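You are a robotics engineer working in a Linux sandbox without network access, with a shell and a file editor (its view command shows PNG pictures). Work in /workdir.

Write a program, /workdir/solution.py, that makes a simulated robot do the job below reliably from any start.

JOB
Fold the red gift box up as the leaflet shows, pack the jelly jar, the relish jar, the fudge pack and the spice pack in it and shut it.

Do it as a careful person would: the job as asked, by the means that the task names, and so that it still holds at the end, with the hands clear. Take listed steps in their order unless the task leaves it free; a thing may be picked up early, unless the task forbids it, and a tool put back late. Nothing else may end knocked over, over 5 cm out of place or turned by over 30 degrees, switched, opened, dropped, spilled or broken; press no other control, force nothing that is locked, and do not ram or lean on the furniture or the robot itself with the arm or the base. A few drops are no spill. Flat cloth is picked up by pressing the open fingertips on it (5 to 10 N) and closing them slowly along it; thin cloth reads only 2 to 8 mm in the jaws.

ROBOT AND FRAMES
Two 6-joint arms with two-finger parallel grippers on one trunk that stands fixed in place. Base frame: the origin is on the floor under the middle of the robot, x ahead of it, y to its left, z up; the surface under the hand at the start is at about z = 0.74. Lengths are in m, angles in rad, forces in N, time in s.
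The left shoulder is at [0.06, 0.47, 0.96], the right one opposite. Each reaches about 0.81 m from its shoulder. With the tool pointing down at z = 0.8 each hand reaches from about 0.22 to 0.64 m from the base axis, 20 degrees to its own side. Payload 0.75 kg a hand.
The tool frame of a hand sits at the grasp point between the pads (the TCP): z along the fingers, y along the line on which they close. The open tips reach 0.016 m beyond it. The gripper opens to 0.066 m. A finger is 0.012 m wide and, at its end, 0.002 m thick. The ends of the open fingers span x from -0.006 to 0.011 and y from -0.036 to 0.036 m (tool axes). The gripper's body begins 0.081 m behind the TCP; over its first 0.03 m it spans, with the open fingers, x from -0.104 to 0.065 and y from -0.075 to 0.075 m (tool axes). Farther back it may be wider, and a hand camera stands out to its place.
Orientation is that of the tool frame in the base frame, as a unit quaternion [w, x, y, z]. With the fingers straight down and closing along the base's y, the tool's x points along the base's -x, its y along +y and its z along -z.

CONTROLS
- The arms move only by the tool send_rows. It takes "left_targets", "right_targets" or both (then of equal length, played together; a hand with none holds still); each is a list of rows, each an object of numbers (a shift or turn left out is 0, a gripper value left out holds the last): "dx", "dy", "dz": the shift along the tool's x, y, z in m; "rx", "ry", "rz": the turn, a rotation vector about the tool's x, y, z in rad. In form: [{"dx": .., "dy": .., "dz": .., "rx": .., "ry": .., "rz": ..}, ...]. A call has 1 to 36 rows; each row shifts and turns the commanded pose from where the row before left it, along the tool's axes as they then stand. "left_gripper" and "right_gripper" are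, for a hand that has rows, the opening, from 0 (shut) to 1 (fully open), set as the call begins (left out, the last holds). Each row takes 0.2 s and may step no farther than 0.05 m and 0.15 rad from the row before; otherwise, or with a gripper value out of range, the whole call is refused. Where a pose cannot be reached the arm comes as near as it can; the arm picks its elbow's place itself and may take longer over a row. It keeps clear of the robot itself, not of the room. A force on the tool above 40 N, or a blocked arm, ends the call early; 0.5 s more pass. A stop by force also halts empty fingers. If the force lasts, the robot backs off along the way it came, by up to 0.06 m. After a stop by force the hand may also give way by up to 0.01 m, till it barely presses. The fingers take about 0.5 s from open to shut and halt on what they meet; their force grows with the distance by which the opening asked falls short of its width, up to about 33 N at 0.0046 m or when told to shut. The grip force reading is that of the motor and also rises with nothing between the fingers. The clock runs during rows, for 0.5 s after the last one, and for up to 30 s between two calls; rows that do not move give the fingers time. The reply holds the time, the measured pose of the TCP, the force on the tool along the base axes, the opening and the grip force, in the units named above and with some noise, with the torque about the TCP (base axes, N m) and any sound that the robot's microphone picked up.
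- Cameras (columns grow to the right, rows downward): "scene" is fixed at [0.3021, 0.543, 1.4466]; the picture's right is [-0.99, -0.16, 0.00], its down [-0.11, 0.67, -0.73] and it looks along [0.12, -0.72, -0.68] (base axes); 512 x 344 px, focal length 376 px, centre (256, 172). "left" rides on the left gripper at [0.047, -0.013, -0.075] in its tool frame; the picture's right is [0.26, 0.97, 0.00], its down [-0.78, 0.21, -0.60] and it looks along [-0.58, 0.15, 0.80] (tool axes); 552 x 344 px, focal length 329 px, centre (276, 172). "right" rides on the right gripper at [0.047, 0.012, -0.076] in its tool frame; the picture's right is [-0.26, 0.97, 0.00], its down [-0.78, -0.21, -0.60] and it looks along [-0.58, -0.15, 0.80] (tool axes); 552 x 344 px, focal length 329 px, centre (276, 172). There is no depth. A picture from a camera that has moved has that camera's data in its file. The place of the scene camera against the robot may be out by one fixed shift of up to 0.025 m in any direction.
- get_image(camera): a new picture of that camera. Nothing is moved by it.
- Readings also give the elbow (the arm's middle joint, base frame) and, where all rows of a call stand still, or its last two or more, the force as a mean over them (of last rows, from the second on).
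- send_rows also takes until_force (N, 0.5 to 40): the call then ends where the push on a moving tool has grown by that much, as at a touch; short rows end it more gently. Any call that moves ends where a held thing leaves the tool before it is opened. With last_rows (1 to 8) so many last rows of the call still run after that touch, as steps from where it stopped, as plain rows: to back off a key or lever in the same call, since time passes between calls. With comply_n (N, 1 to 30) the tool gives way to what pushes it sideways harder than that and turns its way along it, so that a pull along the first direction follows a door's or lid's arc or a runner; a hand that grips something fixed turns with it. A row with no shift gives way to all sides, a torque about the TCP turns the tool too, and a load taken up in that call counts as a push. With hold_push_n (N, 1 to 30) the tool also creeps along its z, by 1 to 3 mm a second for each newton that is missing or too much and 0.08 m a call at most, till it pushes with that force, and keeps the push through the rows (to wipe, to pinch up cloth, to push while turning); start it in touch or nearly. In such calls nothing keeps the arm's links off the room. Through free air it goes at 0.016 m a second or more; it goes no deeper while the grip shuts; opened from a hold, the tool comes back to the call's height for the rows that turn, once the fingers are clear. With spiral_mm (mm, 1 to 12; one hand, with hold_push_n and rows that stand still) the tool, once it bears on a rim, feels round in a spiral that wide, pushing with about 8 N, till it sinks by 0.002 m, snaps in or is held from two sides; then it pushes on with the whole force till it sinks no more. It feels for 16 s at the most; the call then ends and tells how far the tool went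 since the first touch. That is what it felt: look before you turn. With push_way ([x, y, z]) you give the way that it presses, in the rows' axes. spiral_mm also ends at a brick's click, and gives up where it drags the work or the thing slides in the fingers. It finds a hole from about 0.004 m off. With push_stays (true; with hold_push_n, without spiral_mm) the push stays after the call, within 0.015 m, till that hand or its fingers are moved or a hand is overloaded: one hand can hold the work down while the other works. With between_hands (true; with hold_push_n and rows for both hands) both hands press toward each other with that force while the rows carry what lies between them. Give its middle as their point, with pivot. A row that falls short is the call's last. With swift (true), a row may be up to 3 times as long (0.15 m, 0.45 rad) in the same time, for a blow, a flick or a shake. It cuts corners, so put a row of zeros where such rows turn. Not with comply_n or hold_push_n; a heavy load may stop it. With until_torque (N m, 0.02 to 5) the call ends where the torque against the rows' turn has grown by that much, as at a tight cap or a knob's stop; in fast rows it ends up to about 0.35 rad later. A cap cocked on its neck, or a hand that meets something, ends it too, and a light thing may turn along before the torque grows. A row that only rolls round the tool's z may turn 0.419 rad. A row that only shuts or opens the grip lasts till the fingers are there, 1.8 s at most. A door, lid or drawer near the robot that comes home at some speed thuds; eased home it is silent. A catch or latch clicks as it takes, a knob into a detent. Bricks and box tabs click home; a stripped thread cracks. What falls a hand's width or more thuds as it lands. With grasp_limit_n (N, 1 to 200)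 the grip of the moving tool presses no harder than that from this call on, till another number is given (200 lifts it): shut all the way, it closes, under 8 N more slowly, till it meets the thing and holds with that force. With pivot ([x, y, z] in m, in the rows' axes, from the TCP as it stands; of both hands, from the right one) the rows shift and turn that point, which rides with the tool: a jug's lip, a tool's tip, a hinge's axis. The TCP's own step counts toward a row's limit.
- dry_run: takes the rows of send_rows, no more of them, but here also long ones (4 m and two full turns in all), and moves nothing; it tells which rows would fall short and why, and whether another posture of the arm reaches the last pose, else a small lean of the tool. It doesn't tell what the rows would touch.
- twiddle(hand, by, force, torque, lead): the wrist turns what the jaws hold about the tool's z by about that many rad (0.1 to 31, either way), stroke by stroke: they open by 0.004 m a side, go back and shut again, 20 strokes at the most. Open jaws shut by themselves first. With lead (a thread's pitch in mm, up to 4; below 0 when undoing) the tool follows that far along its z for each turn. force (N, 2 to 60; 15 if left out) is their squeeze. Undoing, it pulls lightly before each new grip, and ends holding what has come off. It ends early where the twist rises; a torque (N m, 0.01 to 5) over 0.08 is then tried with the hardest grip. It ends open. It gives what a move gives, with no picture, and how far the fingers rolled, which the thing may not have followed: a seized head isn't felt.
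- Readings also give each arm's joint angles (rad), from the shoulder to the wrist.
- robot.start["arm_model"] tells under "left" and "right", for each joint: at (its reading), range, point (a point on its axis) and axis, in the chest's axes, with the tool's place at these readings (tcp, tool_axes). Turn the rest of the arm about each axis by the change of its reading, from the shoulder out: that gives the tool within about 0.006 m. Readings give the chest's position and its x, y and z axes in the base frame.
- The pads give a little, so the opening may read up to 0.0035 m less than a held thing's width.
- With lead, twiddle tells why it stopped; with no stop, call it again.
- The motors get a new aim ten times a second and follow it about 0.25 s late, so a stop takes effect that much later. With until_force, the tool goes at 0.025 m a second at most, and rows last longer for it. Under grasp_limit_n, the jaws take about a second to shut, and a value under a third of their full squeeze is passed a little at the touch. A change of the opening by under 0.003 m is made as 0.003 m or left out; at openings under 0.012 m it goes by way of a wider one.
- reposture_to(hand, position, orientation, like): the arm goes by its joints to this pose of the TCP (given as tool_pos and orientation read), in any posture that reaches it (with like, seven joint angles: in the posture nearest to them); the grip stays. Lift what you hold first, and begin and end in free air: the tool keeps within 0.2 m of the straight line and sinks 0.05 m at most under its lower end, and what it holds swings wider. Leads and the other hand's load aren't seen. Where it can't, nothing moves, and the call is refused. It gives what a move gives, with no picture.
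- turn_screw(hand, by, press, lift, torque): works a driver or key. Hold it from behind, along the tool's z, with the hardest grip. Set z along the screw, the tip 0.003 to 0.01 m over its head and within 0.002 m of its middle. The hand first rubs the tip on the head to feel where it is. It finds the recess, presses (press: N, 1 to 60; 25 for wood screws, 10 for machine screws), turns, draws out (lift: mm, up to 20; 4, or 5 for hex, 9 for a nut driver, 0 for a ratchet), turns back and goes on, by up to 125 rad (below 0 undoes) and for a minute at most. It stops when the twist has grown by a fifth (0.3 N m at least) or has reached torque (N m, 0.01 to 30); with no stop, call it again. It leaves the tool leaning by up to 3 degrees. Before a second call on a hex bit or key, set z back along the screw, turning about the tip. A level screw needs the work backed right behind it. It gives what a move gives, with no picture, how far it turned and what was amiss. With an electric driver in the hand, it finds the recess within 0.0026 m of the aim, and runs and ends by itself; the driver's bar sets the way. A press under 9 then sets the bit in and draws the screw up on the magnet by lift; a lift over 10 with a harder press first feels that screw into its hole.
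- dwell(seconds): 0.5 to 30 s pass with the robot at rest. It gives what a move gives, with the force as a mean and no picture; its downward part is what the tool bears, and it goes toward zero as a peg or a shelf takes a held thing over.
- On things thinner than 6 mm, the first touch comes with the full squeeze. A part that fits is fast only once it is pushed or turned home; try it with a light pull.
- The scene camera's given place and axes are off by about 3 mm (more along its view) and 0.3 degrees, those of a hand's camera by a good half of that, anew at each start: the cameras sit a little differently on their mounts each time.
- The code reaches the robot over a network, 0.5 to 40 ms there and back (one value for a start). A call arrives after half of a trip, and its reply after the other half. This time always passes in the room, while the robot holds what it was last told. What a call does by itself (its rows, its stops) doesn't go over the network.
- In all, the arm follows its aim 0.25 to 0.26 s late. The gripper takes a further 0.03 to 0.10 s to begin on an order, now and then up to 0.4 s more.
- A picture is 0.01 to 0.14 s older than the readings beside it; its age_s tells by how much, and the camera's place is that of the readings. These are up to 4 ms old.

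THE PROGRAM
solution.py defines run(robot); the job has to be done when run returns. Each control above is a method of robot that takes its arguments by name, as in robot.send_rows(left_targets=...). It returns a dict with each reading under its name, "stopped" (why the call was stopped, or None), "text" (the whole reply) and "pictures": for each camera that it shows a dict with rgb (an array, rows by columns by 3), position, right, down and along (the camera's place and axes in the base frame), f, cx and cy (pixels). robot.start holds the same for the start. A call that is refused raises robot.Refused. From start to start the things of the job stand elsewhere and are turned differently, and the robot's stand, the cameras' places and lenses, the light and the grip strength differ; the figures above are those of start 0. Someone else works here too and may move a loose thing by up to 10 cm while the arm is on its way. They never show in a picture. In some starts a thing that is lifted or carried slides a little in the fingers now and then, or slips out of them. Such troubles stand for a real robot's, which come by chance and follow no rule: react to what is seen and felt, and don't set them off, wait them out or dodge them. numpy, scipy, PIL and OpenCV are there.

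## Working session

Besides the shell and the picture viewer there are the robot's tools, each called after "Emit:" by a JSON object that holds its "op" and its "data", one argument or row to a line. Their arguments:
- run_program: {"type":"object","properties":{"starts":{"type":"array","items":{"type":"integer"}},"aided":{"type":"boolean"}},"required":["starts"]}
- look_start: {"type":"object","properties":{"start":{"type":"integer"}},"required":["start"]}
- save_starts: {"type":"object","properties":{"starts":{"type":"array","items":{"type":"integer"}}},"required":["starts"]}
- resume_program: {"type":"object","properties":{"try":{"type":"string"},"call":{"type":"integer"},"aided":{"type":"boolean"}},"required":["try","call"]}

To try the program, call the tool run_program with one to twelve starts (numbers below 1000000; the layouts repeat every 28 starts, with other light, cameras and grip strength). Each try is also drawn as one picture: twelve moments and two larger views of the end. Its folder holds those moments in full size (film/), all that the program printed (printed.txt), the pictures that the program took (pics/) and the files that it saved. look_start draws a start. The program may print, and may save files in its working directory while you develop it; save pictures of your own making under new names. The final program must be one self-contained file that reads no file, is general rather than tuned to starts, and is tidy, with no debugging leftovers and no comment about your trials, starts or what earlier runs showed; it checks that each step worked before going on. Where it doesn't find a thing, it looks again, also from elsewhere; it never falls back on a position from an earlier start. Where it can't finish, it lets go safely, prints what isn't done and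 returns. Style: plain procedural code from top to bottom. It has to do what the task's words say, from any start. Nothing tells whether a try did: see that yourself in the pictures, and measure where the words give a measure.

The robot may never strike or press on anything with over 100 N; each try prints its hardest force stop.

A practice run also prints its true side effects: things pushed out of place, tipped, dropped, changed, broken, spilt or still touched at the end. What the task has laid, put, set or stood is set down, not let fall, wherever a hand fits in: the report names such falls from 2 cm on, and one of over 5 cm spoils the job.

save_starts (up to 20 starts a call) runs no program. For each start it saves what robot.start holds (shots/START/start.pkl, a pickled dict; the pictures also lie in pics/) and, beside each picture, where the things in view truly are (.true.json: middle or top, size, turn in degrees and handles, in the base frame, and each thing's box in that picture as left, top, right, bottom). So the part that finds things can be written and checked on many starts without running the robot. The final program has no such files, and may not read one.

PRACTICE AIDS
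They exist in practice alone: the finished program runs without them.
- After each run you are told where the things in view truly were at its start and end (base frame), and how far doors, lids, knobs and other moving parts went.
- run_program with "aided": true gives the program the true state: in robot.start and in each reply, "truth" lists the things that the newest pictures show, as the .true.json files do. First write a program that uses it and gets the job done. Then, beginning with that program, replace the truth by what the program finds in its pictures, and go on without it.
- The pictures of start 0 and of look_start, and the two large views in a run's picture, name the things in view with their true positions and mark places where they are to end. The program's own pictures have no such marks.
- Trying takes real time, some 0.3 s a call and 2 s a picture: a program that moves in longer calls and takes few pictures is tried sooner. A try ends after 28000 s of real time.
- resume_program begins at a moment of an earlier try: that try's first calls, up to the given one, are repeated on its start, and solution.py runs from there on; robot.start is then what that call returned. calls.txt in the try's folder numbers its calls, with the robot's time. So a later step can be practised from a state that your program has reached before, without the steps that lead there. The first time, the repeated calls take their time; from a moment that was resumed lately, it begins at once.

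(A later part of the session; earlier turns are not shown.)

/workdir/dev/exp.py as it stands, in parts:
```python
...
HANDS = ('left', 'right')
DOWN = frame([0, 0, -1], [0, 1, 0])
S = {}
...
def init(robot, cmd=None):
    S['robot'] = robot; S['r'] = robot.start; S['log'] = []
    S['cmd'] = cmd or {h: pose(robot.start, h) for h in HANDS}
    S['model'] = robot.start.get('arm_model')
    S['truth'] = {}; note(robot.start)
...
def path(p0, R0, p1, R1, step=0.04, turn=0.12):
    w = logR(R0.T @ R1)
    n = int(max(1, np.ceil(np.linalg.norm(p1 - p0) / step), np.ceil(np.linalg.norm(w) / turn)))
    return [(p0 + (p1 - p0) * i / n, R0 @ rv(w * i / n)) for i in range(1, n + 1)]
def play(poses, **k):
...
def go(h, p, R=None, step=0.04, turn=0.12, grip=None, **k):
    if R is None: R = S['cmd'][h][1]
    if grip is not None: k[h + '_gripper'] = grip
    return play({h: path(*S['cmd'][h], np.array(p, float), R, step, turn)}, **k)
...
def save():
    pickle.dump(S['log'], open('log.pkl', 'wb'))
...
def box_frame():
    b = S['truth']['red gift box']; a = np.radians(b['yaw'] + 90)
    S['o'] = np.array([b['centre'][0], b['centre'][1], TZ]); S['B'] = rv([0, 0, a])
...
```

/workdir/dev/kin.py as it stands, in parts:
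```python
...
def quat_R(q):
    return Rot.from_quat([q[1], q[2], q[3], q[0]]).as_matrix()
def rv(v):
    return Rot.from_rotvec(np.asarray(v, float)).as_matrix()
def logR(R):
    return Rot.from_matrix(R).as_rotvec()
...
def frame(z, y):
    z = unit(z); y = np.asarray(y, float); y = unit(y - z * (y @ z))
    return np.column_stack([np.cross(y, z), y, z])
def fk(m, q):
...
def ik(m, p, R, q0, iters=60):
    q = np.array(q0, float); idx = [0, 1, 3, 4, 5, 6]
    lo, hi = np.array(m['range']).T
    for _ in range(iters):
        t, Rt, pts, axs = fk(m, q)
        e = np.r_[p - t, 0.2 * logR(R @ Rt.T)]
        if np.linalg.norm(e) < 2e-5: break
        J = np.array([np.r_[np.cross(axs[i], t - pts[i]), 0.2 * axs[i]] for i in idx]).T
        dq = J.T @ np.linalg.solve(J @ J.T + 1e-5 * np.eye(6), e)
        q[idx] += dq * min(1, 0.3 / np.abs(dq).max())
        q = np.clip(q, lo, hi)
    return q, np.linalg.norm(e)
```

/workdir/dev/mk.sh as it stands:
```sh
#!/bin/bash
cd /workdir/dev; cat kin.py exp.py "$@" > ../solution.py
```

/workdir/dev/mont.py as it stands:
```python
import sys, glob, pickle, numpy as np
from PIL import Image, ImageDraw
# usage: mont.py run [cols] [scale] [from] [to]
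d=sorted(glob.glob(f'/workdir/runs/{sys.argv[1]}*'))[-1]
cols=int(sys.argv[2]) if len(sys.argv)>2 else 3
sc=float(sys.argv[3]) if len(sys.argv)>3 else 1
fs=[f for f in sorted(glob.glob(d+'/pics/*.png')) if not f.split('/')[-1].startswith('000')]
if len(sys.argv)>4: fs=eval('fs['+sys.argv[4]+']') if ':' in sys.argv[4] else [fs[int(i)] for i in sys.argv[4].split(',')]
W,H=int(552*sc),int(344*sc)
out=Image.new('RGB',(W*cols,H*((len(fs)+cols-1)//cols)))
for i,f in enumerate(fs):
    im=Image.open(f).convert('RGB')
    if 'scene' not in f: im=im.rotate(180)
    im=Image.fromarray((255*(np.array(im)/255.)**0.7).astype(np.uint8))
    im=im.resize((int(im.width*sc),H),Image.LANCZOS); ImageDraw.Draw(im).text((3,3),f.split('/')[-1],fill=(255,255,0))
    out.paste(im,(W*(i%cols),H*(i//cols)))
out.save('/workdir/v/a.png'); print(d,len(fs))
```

View /workdir/v/a.png

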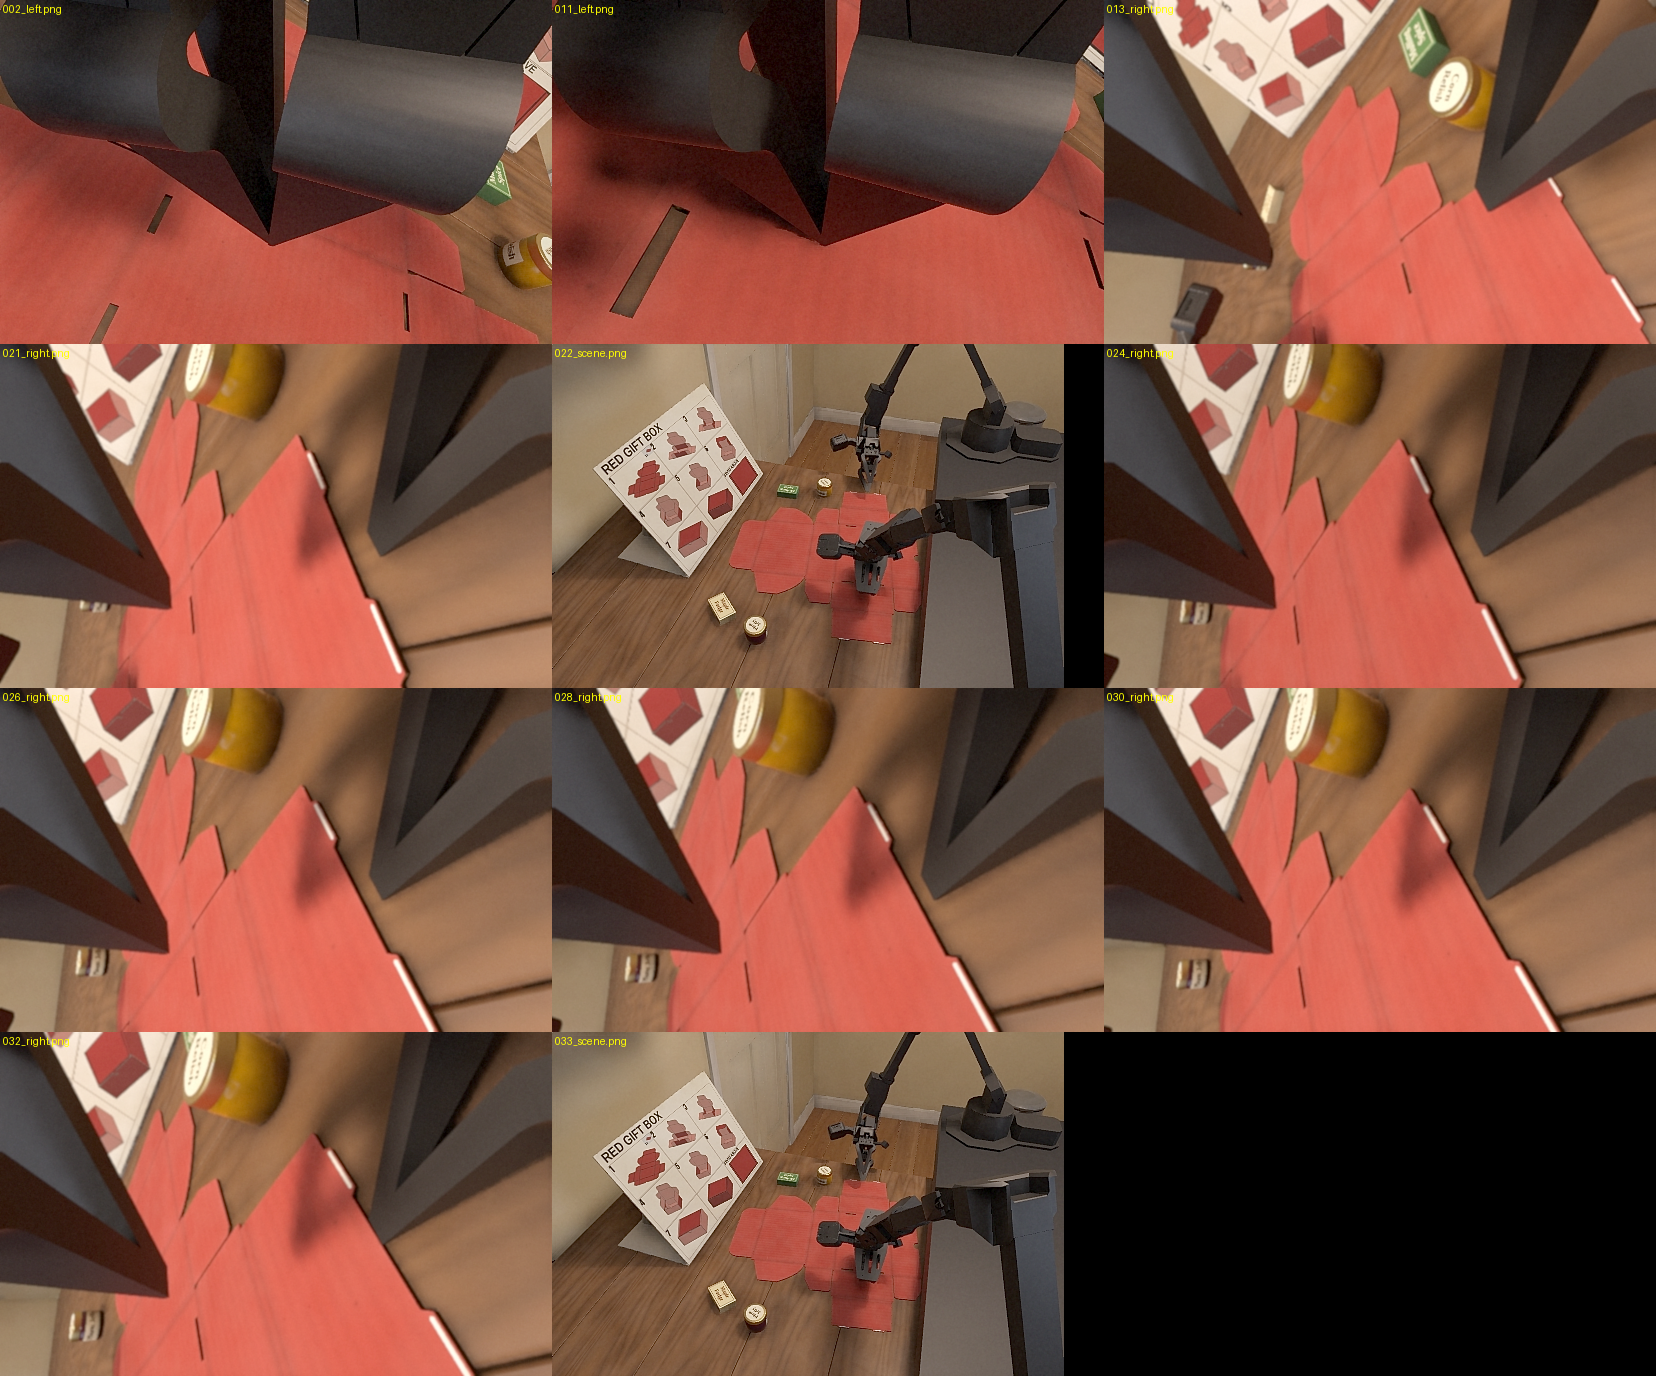

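```bash
cd /workdir/dev; cat > e4.py <<'EOF'
def run(robot):
    init(robot); box_frame(); m = S['model']
    rng = np.random.default_rng(0)
    import builtins, io, contextlib
    with contextlib.redirect_stdout(io.StringIO()):
        go('left', [0.33, 0.2, 0.9], rv([-0.5, 0, 0]) @ DOWN)
        go('right', [0.33, -0.2, 0.9], rv([0.8, 0, 0]) @ DOWN)
        q = {h: ik(m[h], *S['cmd'][h], S['r'][h + '_joint angles'])[0] for h in HANDS}
        def jm(dq, n=1):
            seq = {h: [fk(m[h], q[h] + dq * (i + 1) / n)[:2] for i in range(n)] for h in HANDS}
            for h in HANDS: q[h] = q[h] + dq
            play(seq)
        for j in [0, 1, 3, 4, 5, 6]:
            e = np.zeros(7); e[j] = 1
            jm(e * 0.05)
            for k in range(8): jm(-e * 0.005)
            jm(e * 0)
            for k in range(8): jm(e * 0.005)
            jm(-e * 0.05, 5)
        for k in range(40):
            dq = rng.normal(size=7) * rng.choice([0.005, 0.02, 0.04]); dq[2] = 0
            jm(dq, int(rng.integers(2, 5)))
            if k % 2: jm(-dq, 3)
    save()
EOF
./mk.sh e4.py
```

```text
(no output)
```

Emit:
{"op": "run_program", "data": {
  "starts": [16],
  "aided": true
}}

```text
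start 16: the program ran to its end; ended at 164 s after 176 calls; force stops 0; side effects: none; picture: runs/006_start16/film.png
truly, at the start (base frame, m): red gift box middle [0.316, -0.018, 0.741], turned -81.0 degrees; jelly jar middle [0.481, 0.254, 0.76], turned -15.0 degrees; red gift box inside top [0.319, -0.018, 0.743], turned -81.0 degrees; relish jar middle [0.468, -0.225, 0.76], turned 135.0 degrees; fudge pack middle [0.57, 0.22, 0.75], turned 140.0 degrees; spice pack middle [0.565, -0.192, 0.75], turned 5.0 degrees; red gift box right outer wall middle [0.336, -0.148, 0.741], turned to 0.0 degrees (shut 90.0, open 0.0); red gift box right wall top middle [0.342, -0.183, 0.741], turned to 0.0 degrees (shut 90.0, open 0.0); red gift box right back ear middle [0.429, -0.125, 0.741], turned to 0.0 degrees (shut 90.0, open 0.0); red gift box right front ear middle [0.241, -0.156, 0.741], turned to -0.0 degrees (shut 90.0, open 0.0); red gift box right inner wall middle [0.348, -0.218, 0.741], turned to 0.0 degrees (shut 90.0, open 0.0); red gift box left wall top middle [0.289, 0.146, 0.741], turned to 0.0 degrees (shut 90.0, open 0.0); red gift box left outer wall middle [0.295, 0.111, 0.741], turned to 0.0 degrees (shut 90.0, open 0.0); red gift box left inner wall middle [0.283, 0.181, 0.741], turned to 0.0 degrees (shut 90.0, open 0.0); red gift box left back ear middle [0.39, 0.119, 0.741], turned to 0.0 degrees (shut 90.0, open 0.0); red gift box back wall middle [0.411, -0.003, 0.741], turned to -0.0 degrees (shut 90.0, open 0.0)
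truly, at the end (base frame, m): red gift box middle [0.316, -0.018, 0.741], turned -81.0 degrees; jelly jar middle [0.481, 0.254, 0.76], turned -15.0 degrees; red gift box inside top [0.319, -0.018, 0.743], turned -81.0 degrees; relish jar middle [0.468, -0.225, 0.76], turned 135.0 degrees; fudge pack middle [0.57, 0.22, 0.75], turned 140.0 degrees; spice pack middle [0.565, -0.192, 0.75], turned 5.0 degrees; red gift box left inner wall middle [0.283, 0.181, 0.741], turned to 0.0 degrees (shut 90.0, open 0.0); red gift box right front ear middle [0.241, -0.156, 0.741], turned to -0.0 degrees (shut 90.0, open 0.0); red gift box left wall top middle [0.289, 0.146, 0.741], turned to 0.0 degrees (shut 90.0, open 0.0); red gift box right inner wall middle [0.348, -0.218, 0.741], turned to 0.0 degrees (shut 90.0, open 0.0); red gift box right wall top middle [0.342, -0.183, 0.741], turned to 0.0 degrees (shut 90.0, open 0.0); red gift box right outer wall middle [0.336, -0.148, 0.741], turned to 0.0 degrees (shut 90.0, open 0.0); red gift box left outer wall middle [0.295, 0.111, 0.741], turned to 0.0 degrees (shut 90.0, open 0.0); red gift box left front ear middle [0.202, 0.088, 0.741], turned to -0.0 degrees (shut 90.0, open 0.0); red gift box left back ear middle [0.39, 0.119, 0.741], turned to 0.0 degrees (shut 90.0, open 0.0); red gift box right back ear middle [0.429, -0.125, 0.741], turned to 0.0 degrees (shut 90.0, open 0.0)
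truly, parts that move: red gift box right outer wall turns from 90 (shut) to 0 (open) degrees: 0 at the start, 0 to 0 on the way, 0 at the end; red gift box right wall top turns from 90 (shut) to 0 (open) degrees: 0 at the start, 0 to 0 on the way, 0 at the end; red gift box right back ear turns from 90 (shut) to 0 (open) degrees: 0 at the start, 0 to 0 on the way, 0 at the end; red gift box right front ear turns from 90 (shut) to 0 (open) degrees: -0 at the start, -0 to -0 on the way, -0 at the end; red gift box right inner wall turns from 90 (shut) to 0 (open) degrees: 0 at the start, 0 to 0 on the way, 0 at the end; red gift box left wall top turns from 90 (shut) to 0 (open) degrees: 0 at the start, 0 to 0 on the way, 0 at the end; red gift box left outer wall turns from 90 (shut) to 0 (open) degrees: 0 at the start, 0 to 0 on the way, 0 at the end; red gift box left inner wall turns from 90 (shut) to 0 (open) degrees: 0 at the start, 0 to 0 on the way, 0 at the end
```

```bash
cd /workdir; cat > /tmp/a.py <<'EOF'
import sys; sys.path.insert(0,'/workdir/dev')
from kin import *
import pickle
L=pickle.load(open('/workdir/runs/006_start16/log.pkl','rb'))
m=pickle.load(open('/workdir/shots/16/start.pkl','rb'))['arm_model']
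idx=[0,1,3,4,5,6]
h='right'
D=[]
for k,l in enumerate(L):
    r=l['r']; q=np.array(r[h+'_joint angles']); qc,_=ik(m[h],*l['cmd'][h],q)
    qm,_=ik(m[h],np.array(r[h+'_tool_pos']),quat_R(r[h+'_orientation']),q)
    t,R,pts,axs=fk(m[h],q)
    J=np.array([np.r_[np.cross(axs[i], t - pts[i]), axs[i]] for i in idx]).T
    tau=J.T@np.r_[r[h+'_wrist_force'],r[h+'_moment']]
    D.append(np.r_[qc[idx],q[idx],tau,qm[idx]])
D=np.array(D); np.set_printoptions(precision=2,linewidth=220)
print('qm-q',np.mean(D[:,18:]-D[:,6:12],0)*1000,np.std(D[:,18:]-D[:,6:12],0)*1000)
for j in range(6):
    s=slice(2+19*j,2+19*(j+1))
    print(j,'cmd',np.round((D[s,j]-D[1,j])*1000)); print('  err',np.round((D[s,6+j]-D[s,j])*1000,1)); print('  tau',D[s,12+j])
for j in range(6):
    e=D[2:,6+j]-D[2:,j]; tau=D[2:,12+j]; a=np.polyfit(e,tau,1); print(j,a,np.std(tau-np.polyval(a,e)), np.percentile(e*1000,[2,10,50,90,98]))
print(np.round((D[116:146,6:12]-D[116:146,:6])*1000).T); print(np.round(np.diff(D[115:146,:6],axis=0)*1000).T)
EOF
python3 /tmp/a.py
```

```text
qm-q [ 0.14 -0.06  0.27  0.58 -0.15 -0.48] [0.76 0.85 0.8  1.53 1.13 1.78]
0 cmd [50. 45. 40. 35. 30. 25. 20. 15. 10. 10. 15. 20. 25. 30. 35. 40. 45. 50. -0.]
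  err [ 3.1  5.1  4.1  6.1  2.1  5.1  0.1  3.1  3.1  3.1 -1.9 -2.9 -2.9 -4.9 -4.9 -2.9 -0.8  0.1  8.1]
  tau [-0.38  0.46  0.07  0.2   0.46 -0.12 -0.27 -0.48  0.18  0.02 -0.36 -0.53 -0.37 -0.47 -0.1  -0.17 -0.5  -0.15  0.81]
1 cmd [50. 45. 40. 35. 30. 25. 20. 15. 10. 10. 15. 20. 25. 30. 35. 40. 45. 50. -0.]
  err [-9.4 -4.4  0.7  5.6 10.6 10.6 10.6 11.6 14.6 13.6  8.6  3.6 -1.3 -6.3 -8.4 -8.3 -7.3 -9.3 12.6]
  tau [-0.95 -0.46  0.69  1.66  2.61  2.26  0.84  1.81  2.35  2.35  1.19  0.88 -0.77 -0.54 -1.43 -0.42 -0.76  0.17  1.49]
2 cmd [50. 45. 40. 35. 30. 25. 20. 15. 10. 10. 15. 20. 25. 30. 35. 40. 45. 50. -0.]
  err [-5.9  0.1  5.1  9.1 12.1 10.1 13.1  8.1  7.1  6.1  1.1 -3.9 -0.9 -1.9 -1.9 -1.9 -4.9  1.1  7.1]
  tau [-1.65 -1.62  0.33  1.68  1.85  2.01  1.63  2.36  0.68 -0.04 -0.46 -0.79 -2.59 -1.05 -1.98 -1.77 -1.68 -2.01  2.13]
3 cmd [50. 45. 40. 35. 30. 25. 20. 15. 10. 10. 15. 20. 25. 30. 35. 40. 45. 50.  0.]
  err [ 5.4 16.4 17.4  6.5  3.5 11.4 16.4 11.5 12.4 12.4  6.4  1.4 -2.5 15.4  6.4  7.4  2.4 -1.6 12.4]
  tau [-0.58 -0.13 -0.24 -0.57 -0.39 -0.1   0.08 -0.1  -0.02 -0.08 -0.21 -0.56 -0.41  0.26 -0.2  -0.08 -0.2  -0.45  0.16]
4 cmd [50. 45. 40. 35. 30. 25. 20. 15. 10. 10. 15. 20. 25. 30. 35. 40. 45. 50. -0.]
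  err [-5.6  2.5  7.4  5.4  5.4 10.4  4.4  9.4  4.4  4.4 -0.6 -3.5  1.4 -3.6 -8.6 -1.6 -6.6 -7.6  3.5]
  tau [-0.23 -0.05  0.22 -0.2  -0.06 -0.13 -0.41 -0.41 -0.15 -0.13 -0.35 -0.19 -0.2  -0.15 -0.72 -0.06 -0.01 -0.5   0.2 ]
5 cmd [50. 45. 40. 35. 30. 25. 20. 15. 10. 10. 15. 20. 25. 30. 35. 40. 45. 50.  0.]
  err [ -8.3  -3.3   3.7 -12.3  -4.3   0.7  -1.3   3.7  -1.3  -1.3  -8.3 -13.3 -16.3 -14.3 -17.3 -21.3 -24.3 -13.3   4.7]
  tau [ 0.05  0.06  0.09 -0.05  0.07 -0.09  0.09  0.1   0.03  0.05 -0.08 -0.1  -0.1  -0.05 -0.13 -0.12 -0.06  0.08  0.11]
0 [39.95 -0.24] 0.5353337570129195 [-4.28 -0.89  3.14  5.93  9.6 ]
1 [116.02   0.46] 0.6215577995594479 [-12.79  -8.63  -0.91   9.58  14.19]
2 [210.25  -0.55] 0.8546519805068439 [-5.62 -2.75  2.1   9.1  14.22]
3 [15.12 -0.2 ] 0.32585070920920545 [ 0.35  3.4   9.49 15.27 17.44]
4 [-4.91 -0.21] 0.6708808901635008 [-6.2  -1.12  3.33  6.48  9.44]
5 [4.7  0.01] 0.06343073191283503 [-18.28 -12.3   -3.73   1.69   4.72]
[[ -1.   3.   5.   3.  -0.   9.   6.   8.   3.   5.  -1.   5.  -3.  -2.   6.   5.   6.  -4.  -0.  -5.   6.   2.  -1.  -1.   4.   2.  -1.  -2.   4.  -0.]
 [  4.  12. -10.  -4.  -7.  -4.  -9. -14.   6.  -9.  -6.   8.  15.  12.  -1.   3.  -7.  17.   9.  10.   3.   2. -13.   9.   6.  -8.  11.  13.   6.   4.]
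 [ -1.  -1.   3.  -4.  14.  -4.  -2.   2.  17.  11.  10.  -3.  -3.   8.  -9.   1.  -7.   4.  10.   7.  10.  10.  11.   1.  -3.  -1.  11.   6.   8.   1.]
 [  6.  15.   6.  10.   9.   3.  14.  13.  17.  11.  16.  10.  17.  14.   6.  13.  14.  10.   9.  13.   7.   9.   7.   9.   2.  10.  11.  10.   9.  11.]
 [ -0.   5.  -5.   1.  -1.   3.   3.   4.  -6.  -7.   7.  -3.   6.   2.   4.   1.   8.   5.  -3.   2.  -1.   1.   5.   6.   2.  -2.   6.   1.  -0.  -1.]
 [ -3.  -5.  -3.  -2.  -1.   5. -11. -10.  -8.  -4. -22.  -3. -19.  -7.  -5.  -8. -14.  -9.  -3.  -2.  -3. -10.   3. -16.  -2.  -9.  -2.  -3.   0. -10.]]
[[  5. -28.  28. -11.  36. -36.  -3. -50.  50.  36.   9.  -9.  13.  20. -20.   1. -15.  15.   3.   4.  -4.  -0.  32. -32. -23.  56. -56.   6.  -4.   4.]
 [ -5. -51.  51.  -6.   4.  -4.  11.  61. -61.  26.  14. -14. -10. -12.  12.  -3.  34. -34. -12.  -6.   6.   1.  34. -34. -41.  46. -46.  -7.  -3.   3.]
 [  4.   2.  -2.  21. -37.  37.   7.  31. -31. -24. -13.  13.  53. -26.  26.  -5.  31. -31. -28.   3.  -3.  -4. -57.  57.  11.  49. -49.  -2.  -7.   7.]
 [-21. -93.  93.  -3. -18.  18. -13.  11. -11.  -0.  -9.   9.  25. -13.  13.  -6.  -9.   9.  10. -11.  11.   7.  -5.   5.  14.  14. -14. -16.   2.  -2.]
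 [ 14.  -9.   9.  27.   9.  -9.  -3. -13.  13.  13. -23.  23. -88.  19. -19.   3. -15.  15.  20.   2.  -2.   4. -31.  31.  53.  17. -17.  22.  -1.   0.]
 [ 52. -50.  50. -13. -40.  40.  16.  58. -58. -26.  35. -35.   2.   1.  -1.   3.   5.  -5.  -3.  -3.   3.   4. -57.  57.  -1.  15. -15.  -6.  -6.   6.]]
```

```bash
cd /workdir; cat > /tmp/a.py <<'EOF'
import sys; sys.path.insert(0,'/workdir/dev')
from kin import *
import pickle
from scipy.optimize import minimize
L=pickle.load(open('/workdir/runs/006_start16/log.pkl','rb'))
m=pickle.load(open('/workdir/shots/16/start.pkl','rb'))['arm_model']
idx=[0,1,3,4,5,6]
for h in ['left','right']:
    D=[]
    for k,l in enumerate(L[1:]):
        r=l['r']; q=np.array(r[h+'_joint angles']); qc,_=ik(m[h],*l['cmd'][h],q)
        D.append(np.r_[qc[idx],q[idx]])
    D=np.array(D)*1000
    for j in range(6):
        def res(x):
            return D[1:,6+j]-np.clip(D[:-1,6+j],D[1:,j]+x[0]-x[1],D[1:,j]+x[0]+x[1])
        o=minimize(lambda x:np.sum(res(x)**2),[0,5],method='Nelder-Mead')
        print(h,j,o.x,np.std(res(o.x)),np.std(D[:,6+j]-D[:,j]))
EOF
python3 /tmp/a.py
```

```text
left 0 [1.9254 2.5726] 1.858418525599524 2.7390476391544802
left 1 [-0.4994 10.3674] 1.477274284605354 6.33969480018209
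left 2 [2.6501 6.3439] 1.5480342425570903 4.3747586158705305
left 3 [6.2088 2.4456] 3.4435618264648356 3.9221203303039673
left 4 [0.8645 3.4866] 2.4529333443548533 3.6953277540835052
left 5 [-1.7042  3.0595] 4.46254591278949 5.033982847065102
right 0 [2.2246 2.9683] 2.0475376798548783 2.9544684822285054
right 1 [ 0.1566 10.3894] 1.727396668550021 6.431158242191183
right 2 [3.6919 6.1906] 2.04459722609021 4.566633953596318
right 3 [9.1038 3.0719] 3.8164661405947564 4.67150352712439
right 4 [2.2537 3.4277] 2.337248915649007 3.3318586197196987
right 5 [-5.3956  3.5651] 5.079799330346348 5.7650757428390165
```

```bash
cd /workdir/dev; python3 - <<'EOF'
s=open('kin.py').read()
s=s.replace('''def rv(v):
    return Rot.from_rotvec(np.asarray(v, float)).as_matrix()''','''import cv2
def rv(v):
    return cv2.Rodrigues(np.asarray(v, float))[0]''')
s=s.replace("J = np.array([np.r_[np.cross(axs[i], t - pts[i]), 0.2 * axs[i]] for i in idx]).T","J = np.hstack([np.cross(axs[idx], t - pts[idx]), 0.2 * axs[idx]]).T")
open('kin.py','w').write(s)
EOF
cat > exp.py <<'EOF'
import pickle
HANDS = ('left', 'right')
DOWN = frame([0, 0, -1], [0, 1, 0])
SLACK = np.array([2.8, 10.4, 0, 6.3, 2.8, 3.5, 3.3]) / 1000
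S = {'quiet': False}
def pose(r, h):
    return np.array(r[h + '_tool_pos']), quat_R(r[h + '_orientation'])
def sync(h):
    S['cmd'][h] = S['des'][h] = pose(S['r'], h)
    S['q'][h] = ik(S['model'][h], *S['des'][h], S['r'][h + '_joint angles'])[0]; S['s'][h] = np.zeros(7)
def init(robot):
    S['robot'] = robot; S['r'] = robot.start; S['log'] = []
    S['model'] = robot.start.get('arm_model')
    S.update(cmd={}, des={}, q={}, s={})
    for h in HANDS: sync(h)
    S['truth'] = {}; note(robot.start)
def note(r):
    t = r.get('truth') or []
    if isinstance(t, dict): t = t['things']
    for x in t: S['truth'][x['name'].replace('red gift box ', '')] = x
    S['seen'] = [x['name'].replace('red gift box ', '') for x in t]
def angles():
    b = S['truth']['red gift box']
    return ' '.join('%s=%.0f' % (''.join(w[0] for w in n.split()), S['truth'][n]['now']) for n in sorted(S['seen']) if abs(S['truth'][n].get('now', 0)) > .5) + (' box %s %s t%s' % (b['centre'], b['yaw'], b['tilt']) if 'red gift box' in S['seen'] else '')
def path(p0, R0, p1, R1, step=0.03, turn=0.11):
    w = logR(R0.T @ R1)
    n = int(max(1, np.ceil(np.linalg.norm(p1 - p0) / step), np.ceil(np.linalg.norm(w) / turn)))
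    return [(p0 + (p1 - p0) * i / n, R0 @ rv(w * i / n)) for i in range(1, n + 1)]
def play(poses, **k):
    n = max(len(v) for v in poses.values())
    for a in range(0, n, 36):
        args = dict(k)
        for h, seq in poses.items():
            seq = (list(seq) + [seq[-1]] * n)[a:min(n, a + 36)]
            p, R = S['cmd'][h]; rows = []; m = S['model'][h]
            for p1, R1 in seq:
                q, e = ik(m, p1, R1, S['q'][h])
                if e > 0.002: print('UNREACHABLE', h, p1, round(e, 4), q)
                S['s'][h] = np.clip(S['s'][h] + (q - S['q'][h]) / 0.0015, -1, 1); S['q'][h] = q; S['des'][h] = (p1, R1)
                p1, R1 = fk(m, q + SLACK * S['s'][h])[:2]
                R1 = Rot.from_matrix(R1).as_matrix()
                d = R.T @ (p1 - p); w = logR(R.T @ R1)
                rows.append(dict(zip(('dx', 'dy', 'dz', 'rx', 'ry', 'rz'), map(float, np.r_[d, w])))); p, R = p1, R1
            S['cmd'][h] = (p, R); args[h + '_targets'] = rows
        r = S['robot'].send_rows(**args); S['r'] = r; note(r)
        extra = [l for l in r['text'].split('\n') if not l.startswith(('left_', 'right_', 'chest', 'clock', 'left joints', 'right joints', 'stops so far'))]
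        S['log'].append(dict(r={a: b for a, b in r.items() if a != 'pictures'}, cmd=dict(S['cmd']), des=dict(S['des']), hands=list(poses)))
        for h in poses:
            pm, Rm = pose(r, h); p, R = S['des'][h]
            if not S['quiet'] or extra: print('%.1f' % r['clock'], h[0], 'err', np.round(S['B'].T @ (pm - p) * 1000, 1), 'F', r[h + '_wrist_force'], 'gap', r[h + '_finger_gap'], extra or '', angles())
            if r['stopped'] or any('reach' in l for l in extra): sync(h)
        if r['stopped']: break
    return r
def go(h, p, R=None, step=0.03, turn=0.11, grip=None, **k):
    if R is None: R = S['des'][h][1]
    if grip is not None: k[h + '_gripper'] = grip
    return play({h: path(*S['des'][h], np.array(p, float), R, step, turn)}, **k)
def snap(*cams):
    for c in cams:
        r = S['robot'].get_image(camera=c); note(r)
        S['log'].append(dict(pic=r['pictures'][c], cam=c, r={a: b for a, b in S['r'].items() if a != 'pictures'}, truth=r.get('truth')))
        print('  pic', c, angles())
    return r['pictures'][c]
def save():
    pickle.dump(S['log'], open('log.pkl', 'wb'))
TZ = 0.74
def box_frame():
    b = S['truth']['red gift box']; a = np.radians(b['yaw'] + 90)
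    S['o'] = np.array([b['centre'][0], b['centre'][1], TZ]); S['B'] = rv([0, 0, a])
def W(u, v, z):
    return S['o'] + S['B'] @ np.array([u, v, z], float)
def d2r(a): return np.radians(a)
def tip(h, P, R, off=(0.0025, 0, 0.016), **k):
    return go(h, np.array(P) - R @ np.array(off), R, **k)
def tip_at(h, off=(0.0025, 0, 0.016)):
    p, R = pose(S['r'], h); return S['B'].T @ (p + R @ np.array(off) - S['o'])
EOF
cat > e3.py <<'EOF'
def run(robot):
    init(robot); box_frame(); B = S['B']
    RL = B @ rv([-d2r(25), 0, 0]) @ DOWN
    tip('left', W(0, 0.06, 0.03), RL, grip=0)
    tip('left', W(0, 0.06, 0.002), RL); print('   tip', tip_at('left'))
    RR = B @ rv([d2r(57), 0, 0]) @ DOWN
    off = (0.0025, -0.034, 0.016)
    tip('right', W(0, -0.255, 0.1), RR, off, grip=1)
    snap('right')
    for z in [0.01, 0.0]:
        tip('right', W(0, -0.255, z), RR, off); print('   tip', tip_at('right', off))
    for v in [-0.25, -0.245, -0.24, -0.235, -0.23, -0.225, -0.22]:
        tip('right', W(0, v, 0.001), RR, off); print('   tip', tip_at('right', off))
        snap('right')
    for z in [0.005, 0.01, 0.02]:
        tip('right', W(0, -0.22, z), RR, off); print('   tip', tip_at('right', off))
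        snap('right')
    snap('scene')
    save()
EOF
./mk.sh e3.py
```

```text
(no output)
```

Emit:
{"op": "run_program", "data": {
  "starts": [16],
  "aided": true
}}

```text
start 16: the program ran to its end; ended at 15 s after 27 calls; force stops 0; side effects: gift box is still touched; gift box right inner is still touched; picture: runs/007_start16/film.png
truly, at the start (base frame, m): red gift box middle [0.316, -0.018, 0.741], turned -81.0 degrees; jelly jar middle [0.481, 0.254, 0.76], turned -15.0 degrees; red gift box inside top [0.319, -0.018, 0.743], turned -81.0 degrees; relish jar middle [0.468, -0.225, 0.76], turned 135.0 degrees; fudge pack middle [0.57, 0.22, 0.75], turned 140.0 degrees; spice pack middle [0.565, -0.192, 0.75], turned 5.0 degrees; red gift box right outer wall middle [0.336, -0.148, 0.741], turned to 0.0 degrees (shut 90.0, open 0.0); red gift box right wall top middle [0.342, -0.183, 0.741], turned to 0.0 degrees (shut 90.0, open 0.0); red gift box right back ear middle [0.429, -0.125, 0.741], turned to 0.0 degrees (shut 90.0, open 0.0); red gift box right front ear middle [0.241, -0.156, 0.741], turned to -0.0 degrees (shut 90.0, open 0.0); red gift box right inner wall middle [0.348, -0.218, 0.741], turned to 0.0 degrees (shut 90.0, open 0.0); red gift box left wall top middle [0.289, 0.146, 0.741], turned to 0.0 degrees (shut 90.0, open 0.0); red gift box left outer wall middle [0.295, 0.111, 0.741], turned to 0.0 degrees (shut 90.0, open 0.0); red gift box left inner wall middle [0.283, 0.181, 0.741], turned to 0.0 degrees (shut 90.0, open 0.0); red gift box left back ear middle [0.39, 0.119, 0.741], turned to 0.0 degrees (shut 90.0, open 0.0); red gift box back wall middle [0.411, -0.003, 0.741], turned to -0.0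 degrees (shut 90.0, open 0.0)
truly, at the end (base frame, m): red gift box middle [0.32, -0.019, 0.741], turned -79.0 degrees; jelly jar middle [0.481, 0.254, 0.76], turned -15.0 degrees; relish jar middle [0.468, -0.225, 0.76], turned 135.0 degrees; fudge pack middle [0.57, 0.22, 0.75], turned 140.0 degrees; spice pack middle [0.565, -0.192, 0.75], turned 5.0 degrees; red gift box right inner wall middle [0.358, -0.217, 0.75], turned to 7.5 degrees (shut 90.0, open 0.0); red gift box left outer wall middle [0.295, 0.109, 0.742], turned to 0.0 degrees (shut 90.0, open 0.0); red gift box right wall top middle [0.352, -0.183, 0.742], turned to 7.0 degrees (shut 90.0, open 0.0); red gift box front wall middle [0.226, -0.037, 0.742], turned to 0.1 degrees (shut 90.0, open 0.0); red gift box right outer wall middle [0.345, -0.148, 0.741], turned to -0.0 degrees (shut 90.0, open 0.0); red gift box left wall top middle [0.289, 0.145, 0.742], turned to -0.0 degrees (shut 90.0, open 0.0); red gift box left front ear middle [0.203, 0.084, 0.742], turned to 0.0 degrees (shut 90.0, open 0.0); red gift box back wall middle [0.415, -0.001, 0.741], turned to 0.0 degrees (shut 90.0, open 0.0); red gift box left back ear middle [0.39, 0.12, 0.742], turned to 0.0 degrees (shut 90.0, open 0.0); red gift box left inner wall middle [0.282, 0.179, 0.742], turned to -0.0 degrees (shut 90.0, open 0.0); red gift box right back ear middle [0.437, -0.123, 0.742], turned to 0.0 degrees (shut 90.0, open 0.0)
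truly, parts that move: red gift box right outer wall turns from 90 (shut) to 0 (open) degrees: 0 at the start, 0 to 0 on the way, -0 at the end; red gift box right wall top turns from 90 (shut) to 0 (open) degrees: 0 at the start, -0.1 to 7 on the way, 7 at the end; red gift box right back ear turns from 90 (shut) to 0 (open) degrees: 0 at the start, 0 to 0 on the way, 0 at the end; red gift box right front ear turns from 90 (shut) to 0 (open) degrees: -0 at the start, -0 to -0 on the way, 0 at the end; red gift box right inner wall turns from 90 (shut) to 0 (open) degrees: 0 at the start, 0 to 7.5 on the way, 7.5 at the end; red gift box left wall top turns from 90 (shut) to 0 (open) degrees: 0 at the start, 0 to 0 on the way, -0 at the end; red gift box left outer wall turns from 90 (shut) to 0 (open) degrees: 0 at the start, 0 to 0 on the way, 0 at the end; red gift box left inner wall turns from 90 (shut) to 0 (open) degrees: 0 at the start, 0 to 0 on the way, -0 at the end
2.4 l err [ 3.3 -1.6 -0.3] F [2.1, -2.0, 3.9] gap 0.0   box [0.316, -0.018, 0.741] -81.0 t0
3.1 l err [ 4.2 -4.   3.9] F [-4.5, 6.2, 8.6] gap 0.0   box [0.317, -0.021, 0.741] -81.0 t0
   tip [0.0043 0.0559 0.0059]
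5.7 r err [-0.2  2.5  0.4] F [1.6, -0.1, 4.2] gap 0.066   box [0.318, -0.022, 0.741] -81.0 t0
  pic right  box [0.318, -0.022, 0.741] -81.0 t0
6.8 r err [0.9 3.2 1.9] F [-6.8, -1.8, 5.6] gap 0.066   box [0.318, -0.022, 0.741] -81.0 t0
   tip [ 0.0007 -0.2512  0.0118]
7.5 r err [0.7 3.5 0.8] F [-6.2, 0.3, 5.6] gap 0.066   box [0.318, -0.023, 0.741] -81.0 t0
   tip [ 0.0006 -0.251   0.0007]
8.4 r err [1.1 3.8 0.7] F [5.9, 1.7, -9.4] gap 0.066   box [0.318, -0.023, 0.741] -81.0 t0
   tip [ 0.001  -0.2459  0.0016]
  pic right  box [0.318, -0.023, 0.741] -81.0 t0
9.1 r err [2.  3.1 1.7] F [6.2, 0.4, -9.0] gap 0.066   box [0.318, -0.023, 0.741] -81.0 t0
   tip [ 0.0019 -0.2414  0.0026]
  pic right  box [0.318, -0.023, 0.741] -81.0 t0
10.0 r err [ 2.8 -1.5  1.7] F [6.2, -5.4, -7.3] gap 0.066   box [0.318, -0.023, 0.741] -80.0 t0
   tip [ 0.0026 -0.2412  0.0026]
  pic right  box [0.318, -0.023, 0.741] -80.0 t0
10.8 r err [ 4.4 -6.6  1.6] F [6.1, -7.9, -4.5] gap 0.066   box [0.319, -0.023, 0.741] -80.0 t0
   tip [ 0.0041 -0.2413  0.0025]
  pic right  box [0.319, -0.023, 0.741] -80.0 t0
11.5 r err [  6.4 -11.    1.4] F [0.1, -12.6, -0.2] gap 0.066   box [0.319, -0.022, 0.741] -80.0 t0
   tip [ 0.0061 -0.2407  0.0024]
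  pic right  box [0.319, -0.022, 0.741] -80.0 t0
12.3 r err [  8.3 -15.7   1.4] F [-0.7, -16.1, 1.8] gap 0.066   box [0.32, -0.021, 0.741] -80.0 t0
   tip [ 0.0079 -0.2404  0.0024]
  pic right  box [0.32, -0.021, 0.741] -80.0 t0
13.0 r err [ 10.8 -19.2   1.3] F [-3.8, -18.8, 7.9] gap 0.066   box [0.32, -0.02, 0.741] -79.0 t0
   tip [ 0.0105 -0.2389  0.0023]
  pic right  box [0.32, -0.02, 0.741] -79.0 t0
13.8 r err [ 11.  -18.6  -2.6] F [7.7, -11.6, -9.1] gap 0.066   box [0.32, -0.019, 0.741] -79.0 t0
   tip [ 0.0108 -0.2384  0.0024]
  pic right  box [0.32, -0.019, 0.741] -79.0 t0
14.6 r err [ 10.6 -18.1  -2. ] F [10.6, -10.6, -8.8] gap 0.066  riw=2 rwt=2 box [0.32, -0.019, 0.741] -79.0 t0
   tip [ 0.0105 -0.2381  0.008 ]
  pic right riw=2 rwt=2 box [0.32, -0.019, 0.741] -79.0 t0
15.3 r err [ 10.3 -15.7  -1.1] F [8.8, -9.2, -7.6] gap 0.066  riw=7 rwt=7 box [0.32, -0.019, 0.741] -79.0 t0
   tip [ 0.0104 -0.2357  0.0189]
  pic right riw=7 rwt=7 box [0.32, -0.019, 0.741] -79.0 t0
  pic scene riw=8 rwt=7 box [0.32, -0.019, 0.741] -79.0 t0
```

```bash
cd /workdir; python3 dev/mont.py 007
```

```text
/workdir/runs/007_start16 12
```

View /workdir/v/a.png

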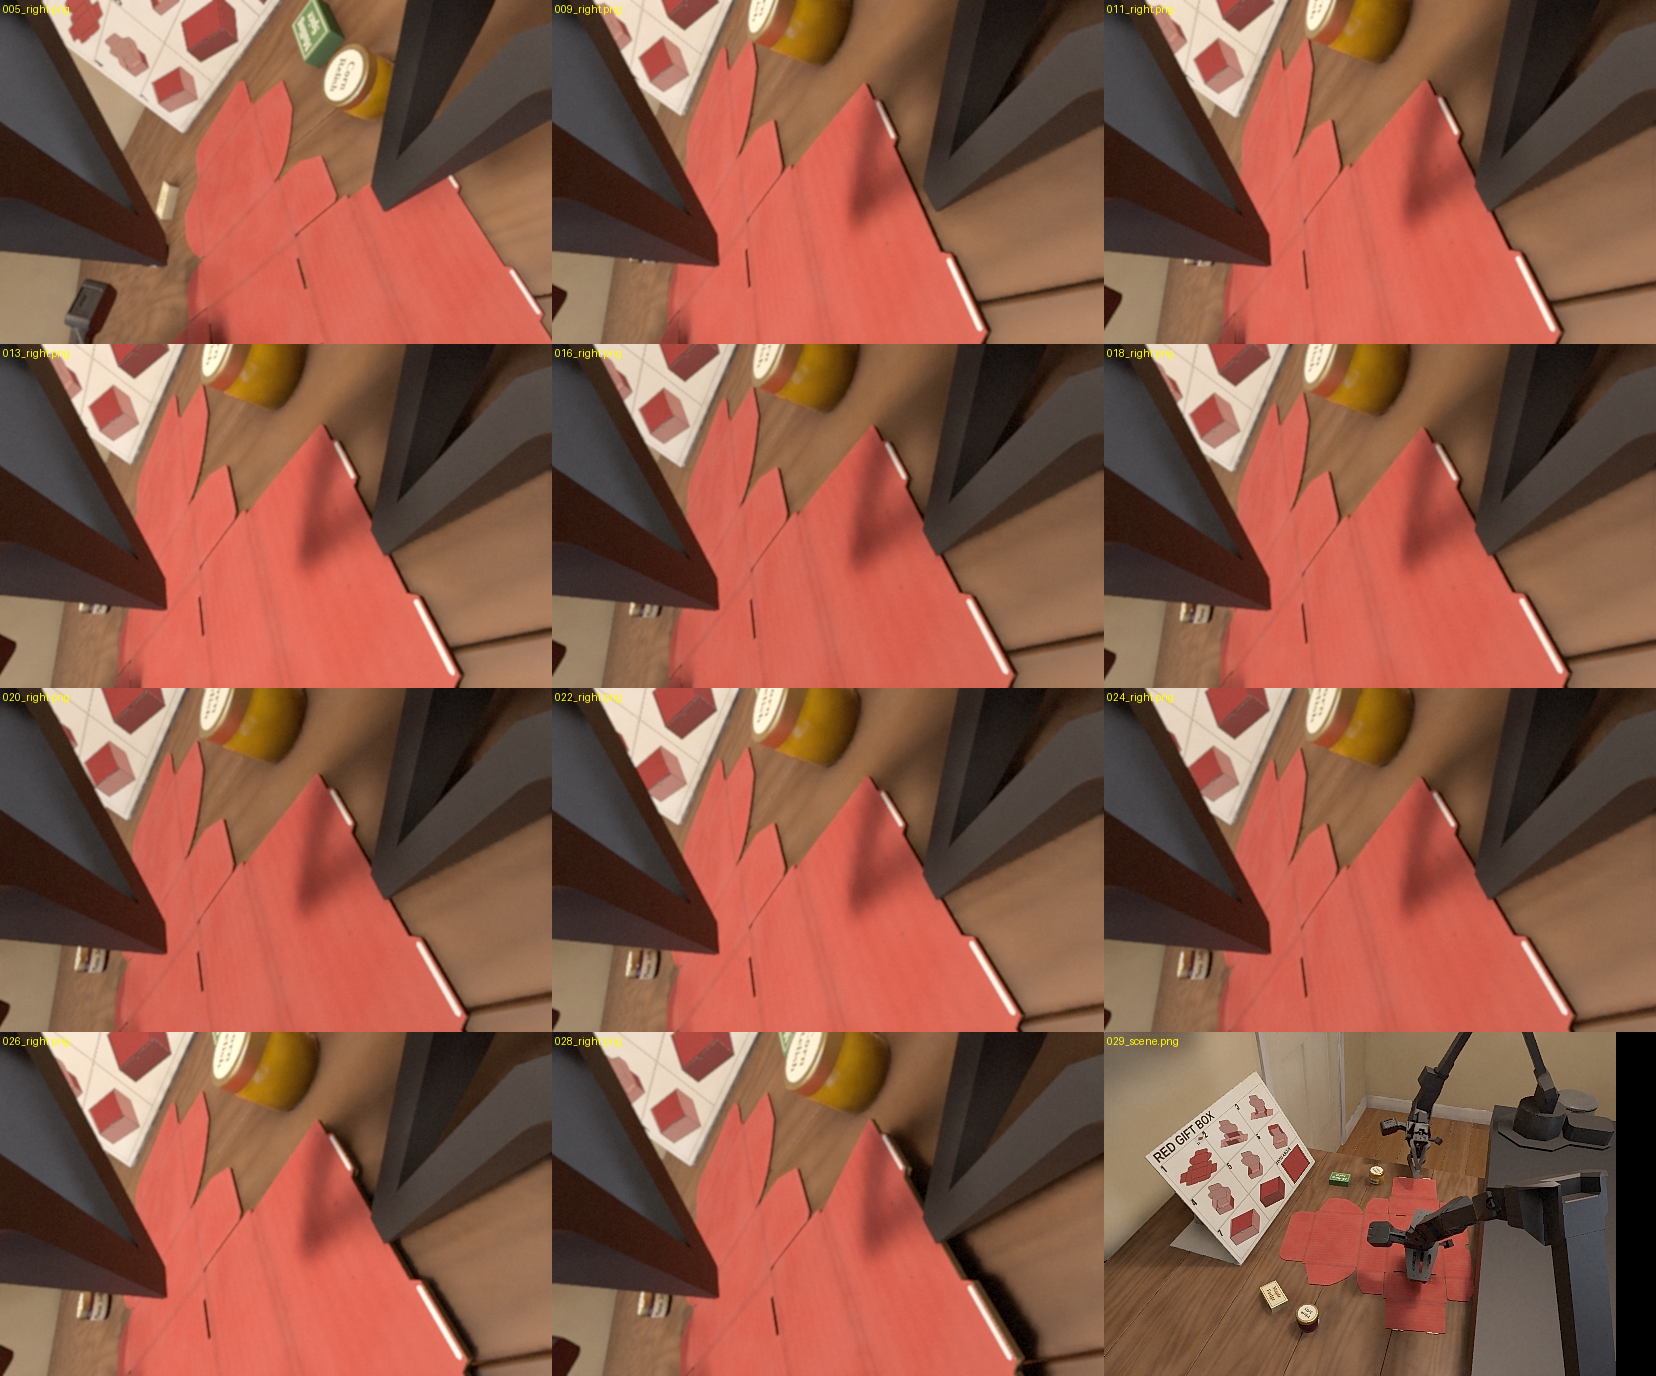

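```bash
cd /workdir/dev; cat >> exp.py <<'EOF'
def tips(h, pts, R=None, off=(0.0025, 0, 0.016), **k):
    seq = []; p0, R0 = S['des'][h]
    for i, P in enumerate(pts):
        Ri = R0 if R is None else (R[i] if isinstance(R, list) else R)
        p = W(*P) - Ri @ np.array(off)
        seq += path(p0, R0, p, Ri); p0, R0 = p, Ri
    return play({h: seq}, **k)
def touch(h, u, v, R, off=(0.0025, 0, 0.016), z0=0.015, z1=-0.004):
    tip(h, W(u, v, z0), R, off)
    tip(h, W(u, v, z1), R, off, step=0.005)
    t = tip_at(h, off); print('   touch', t)
    return t
EOF
cat > e5.py <<'EOF'
def run(robot):
    init(robot); box_frame(); B = S['B']; S['quiet'] = True
    RL = B @ rv([-d2r(10), 0, 0]) @ DOWN
    tip('left', W(0, 0.06, 0.03), RL, grip=0)
    tip('left', W(0, 0.06, 0.002), RL); print('   tip', tip_at('left'))
    RR = B @ rv([d2r(30), 0, 0]) @ DOWN
    u = 0.09
    tip('right', W(u, -0.175, 0.1), RR, grip=0)
    snap('scene')
    z = touch('right', u, -0.175, RR)[2]
    tips('right', [(u, v, z) for v in np.arange(-0.175, -0.153, 0.004)]); print(tip_at('right'), angles())
    snap('right')
    def arc(a, r): return (u, -0.095 - 0.008 - r * np.cos(d2r(a)), z + r * np.sin(d2r(a)))
    tips('right', [arc(a, 0.051) for a in range(0, 31, 5)]); print(tip_at('right'), angles())
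    snap('right', 'scene')
    for A in [60, 90, 110, 130, 150]:
        tips('right', [arc(a, 0.04) for a in range(A - 50, A + 1, 10)]); print('A', A, tip_at('right'), angles())
        if A == 110: snap('scene')
        tips('right', [arc(a, 0.04) for a in range(A, A - 51, -10)]); print('  back', angles())
        robot.dwell(seconds=5); note(robot.dwell(seconds=1)); print('  later', angles())
    snap('scene')
    save()
EOF
./mk.sh e5.py
```

```text
(no output)
```

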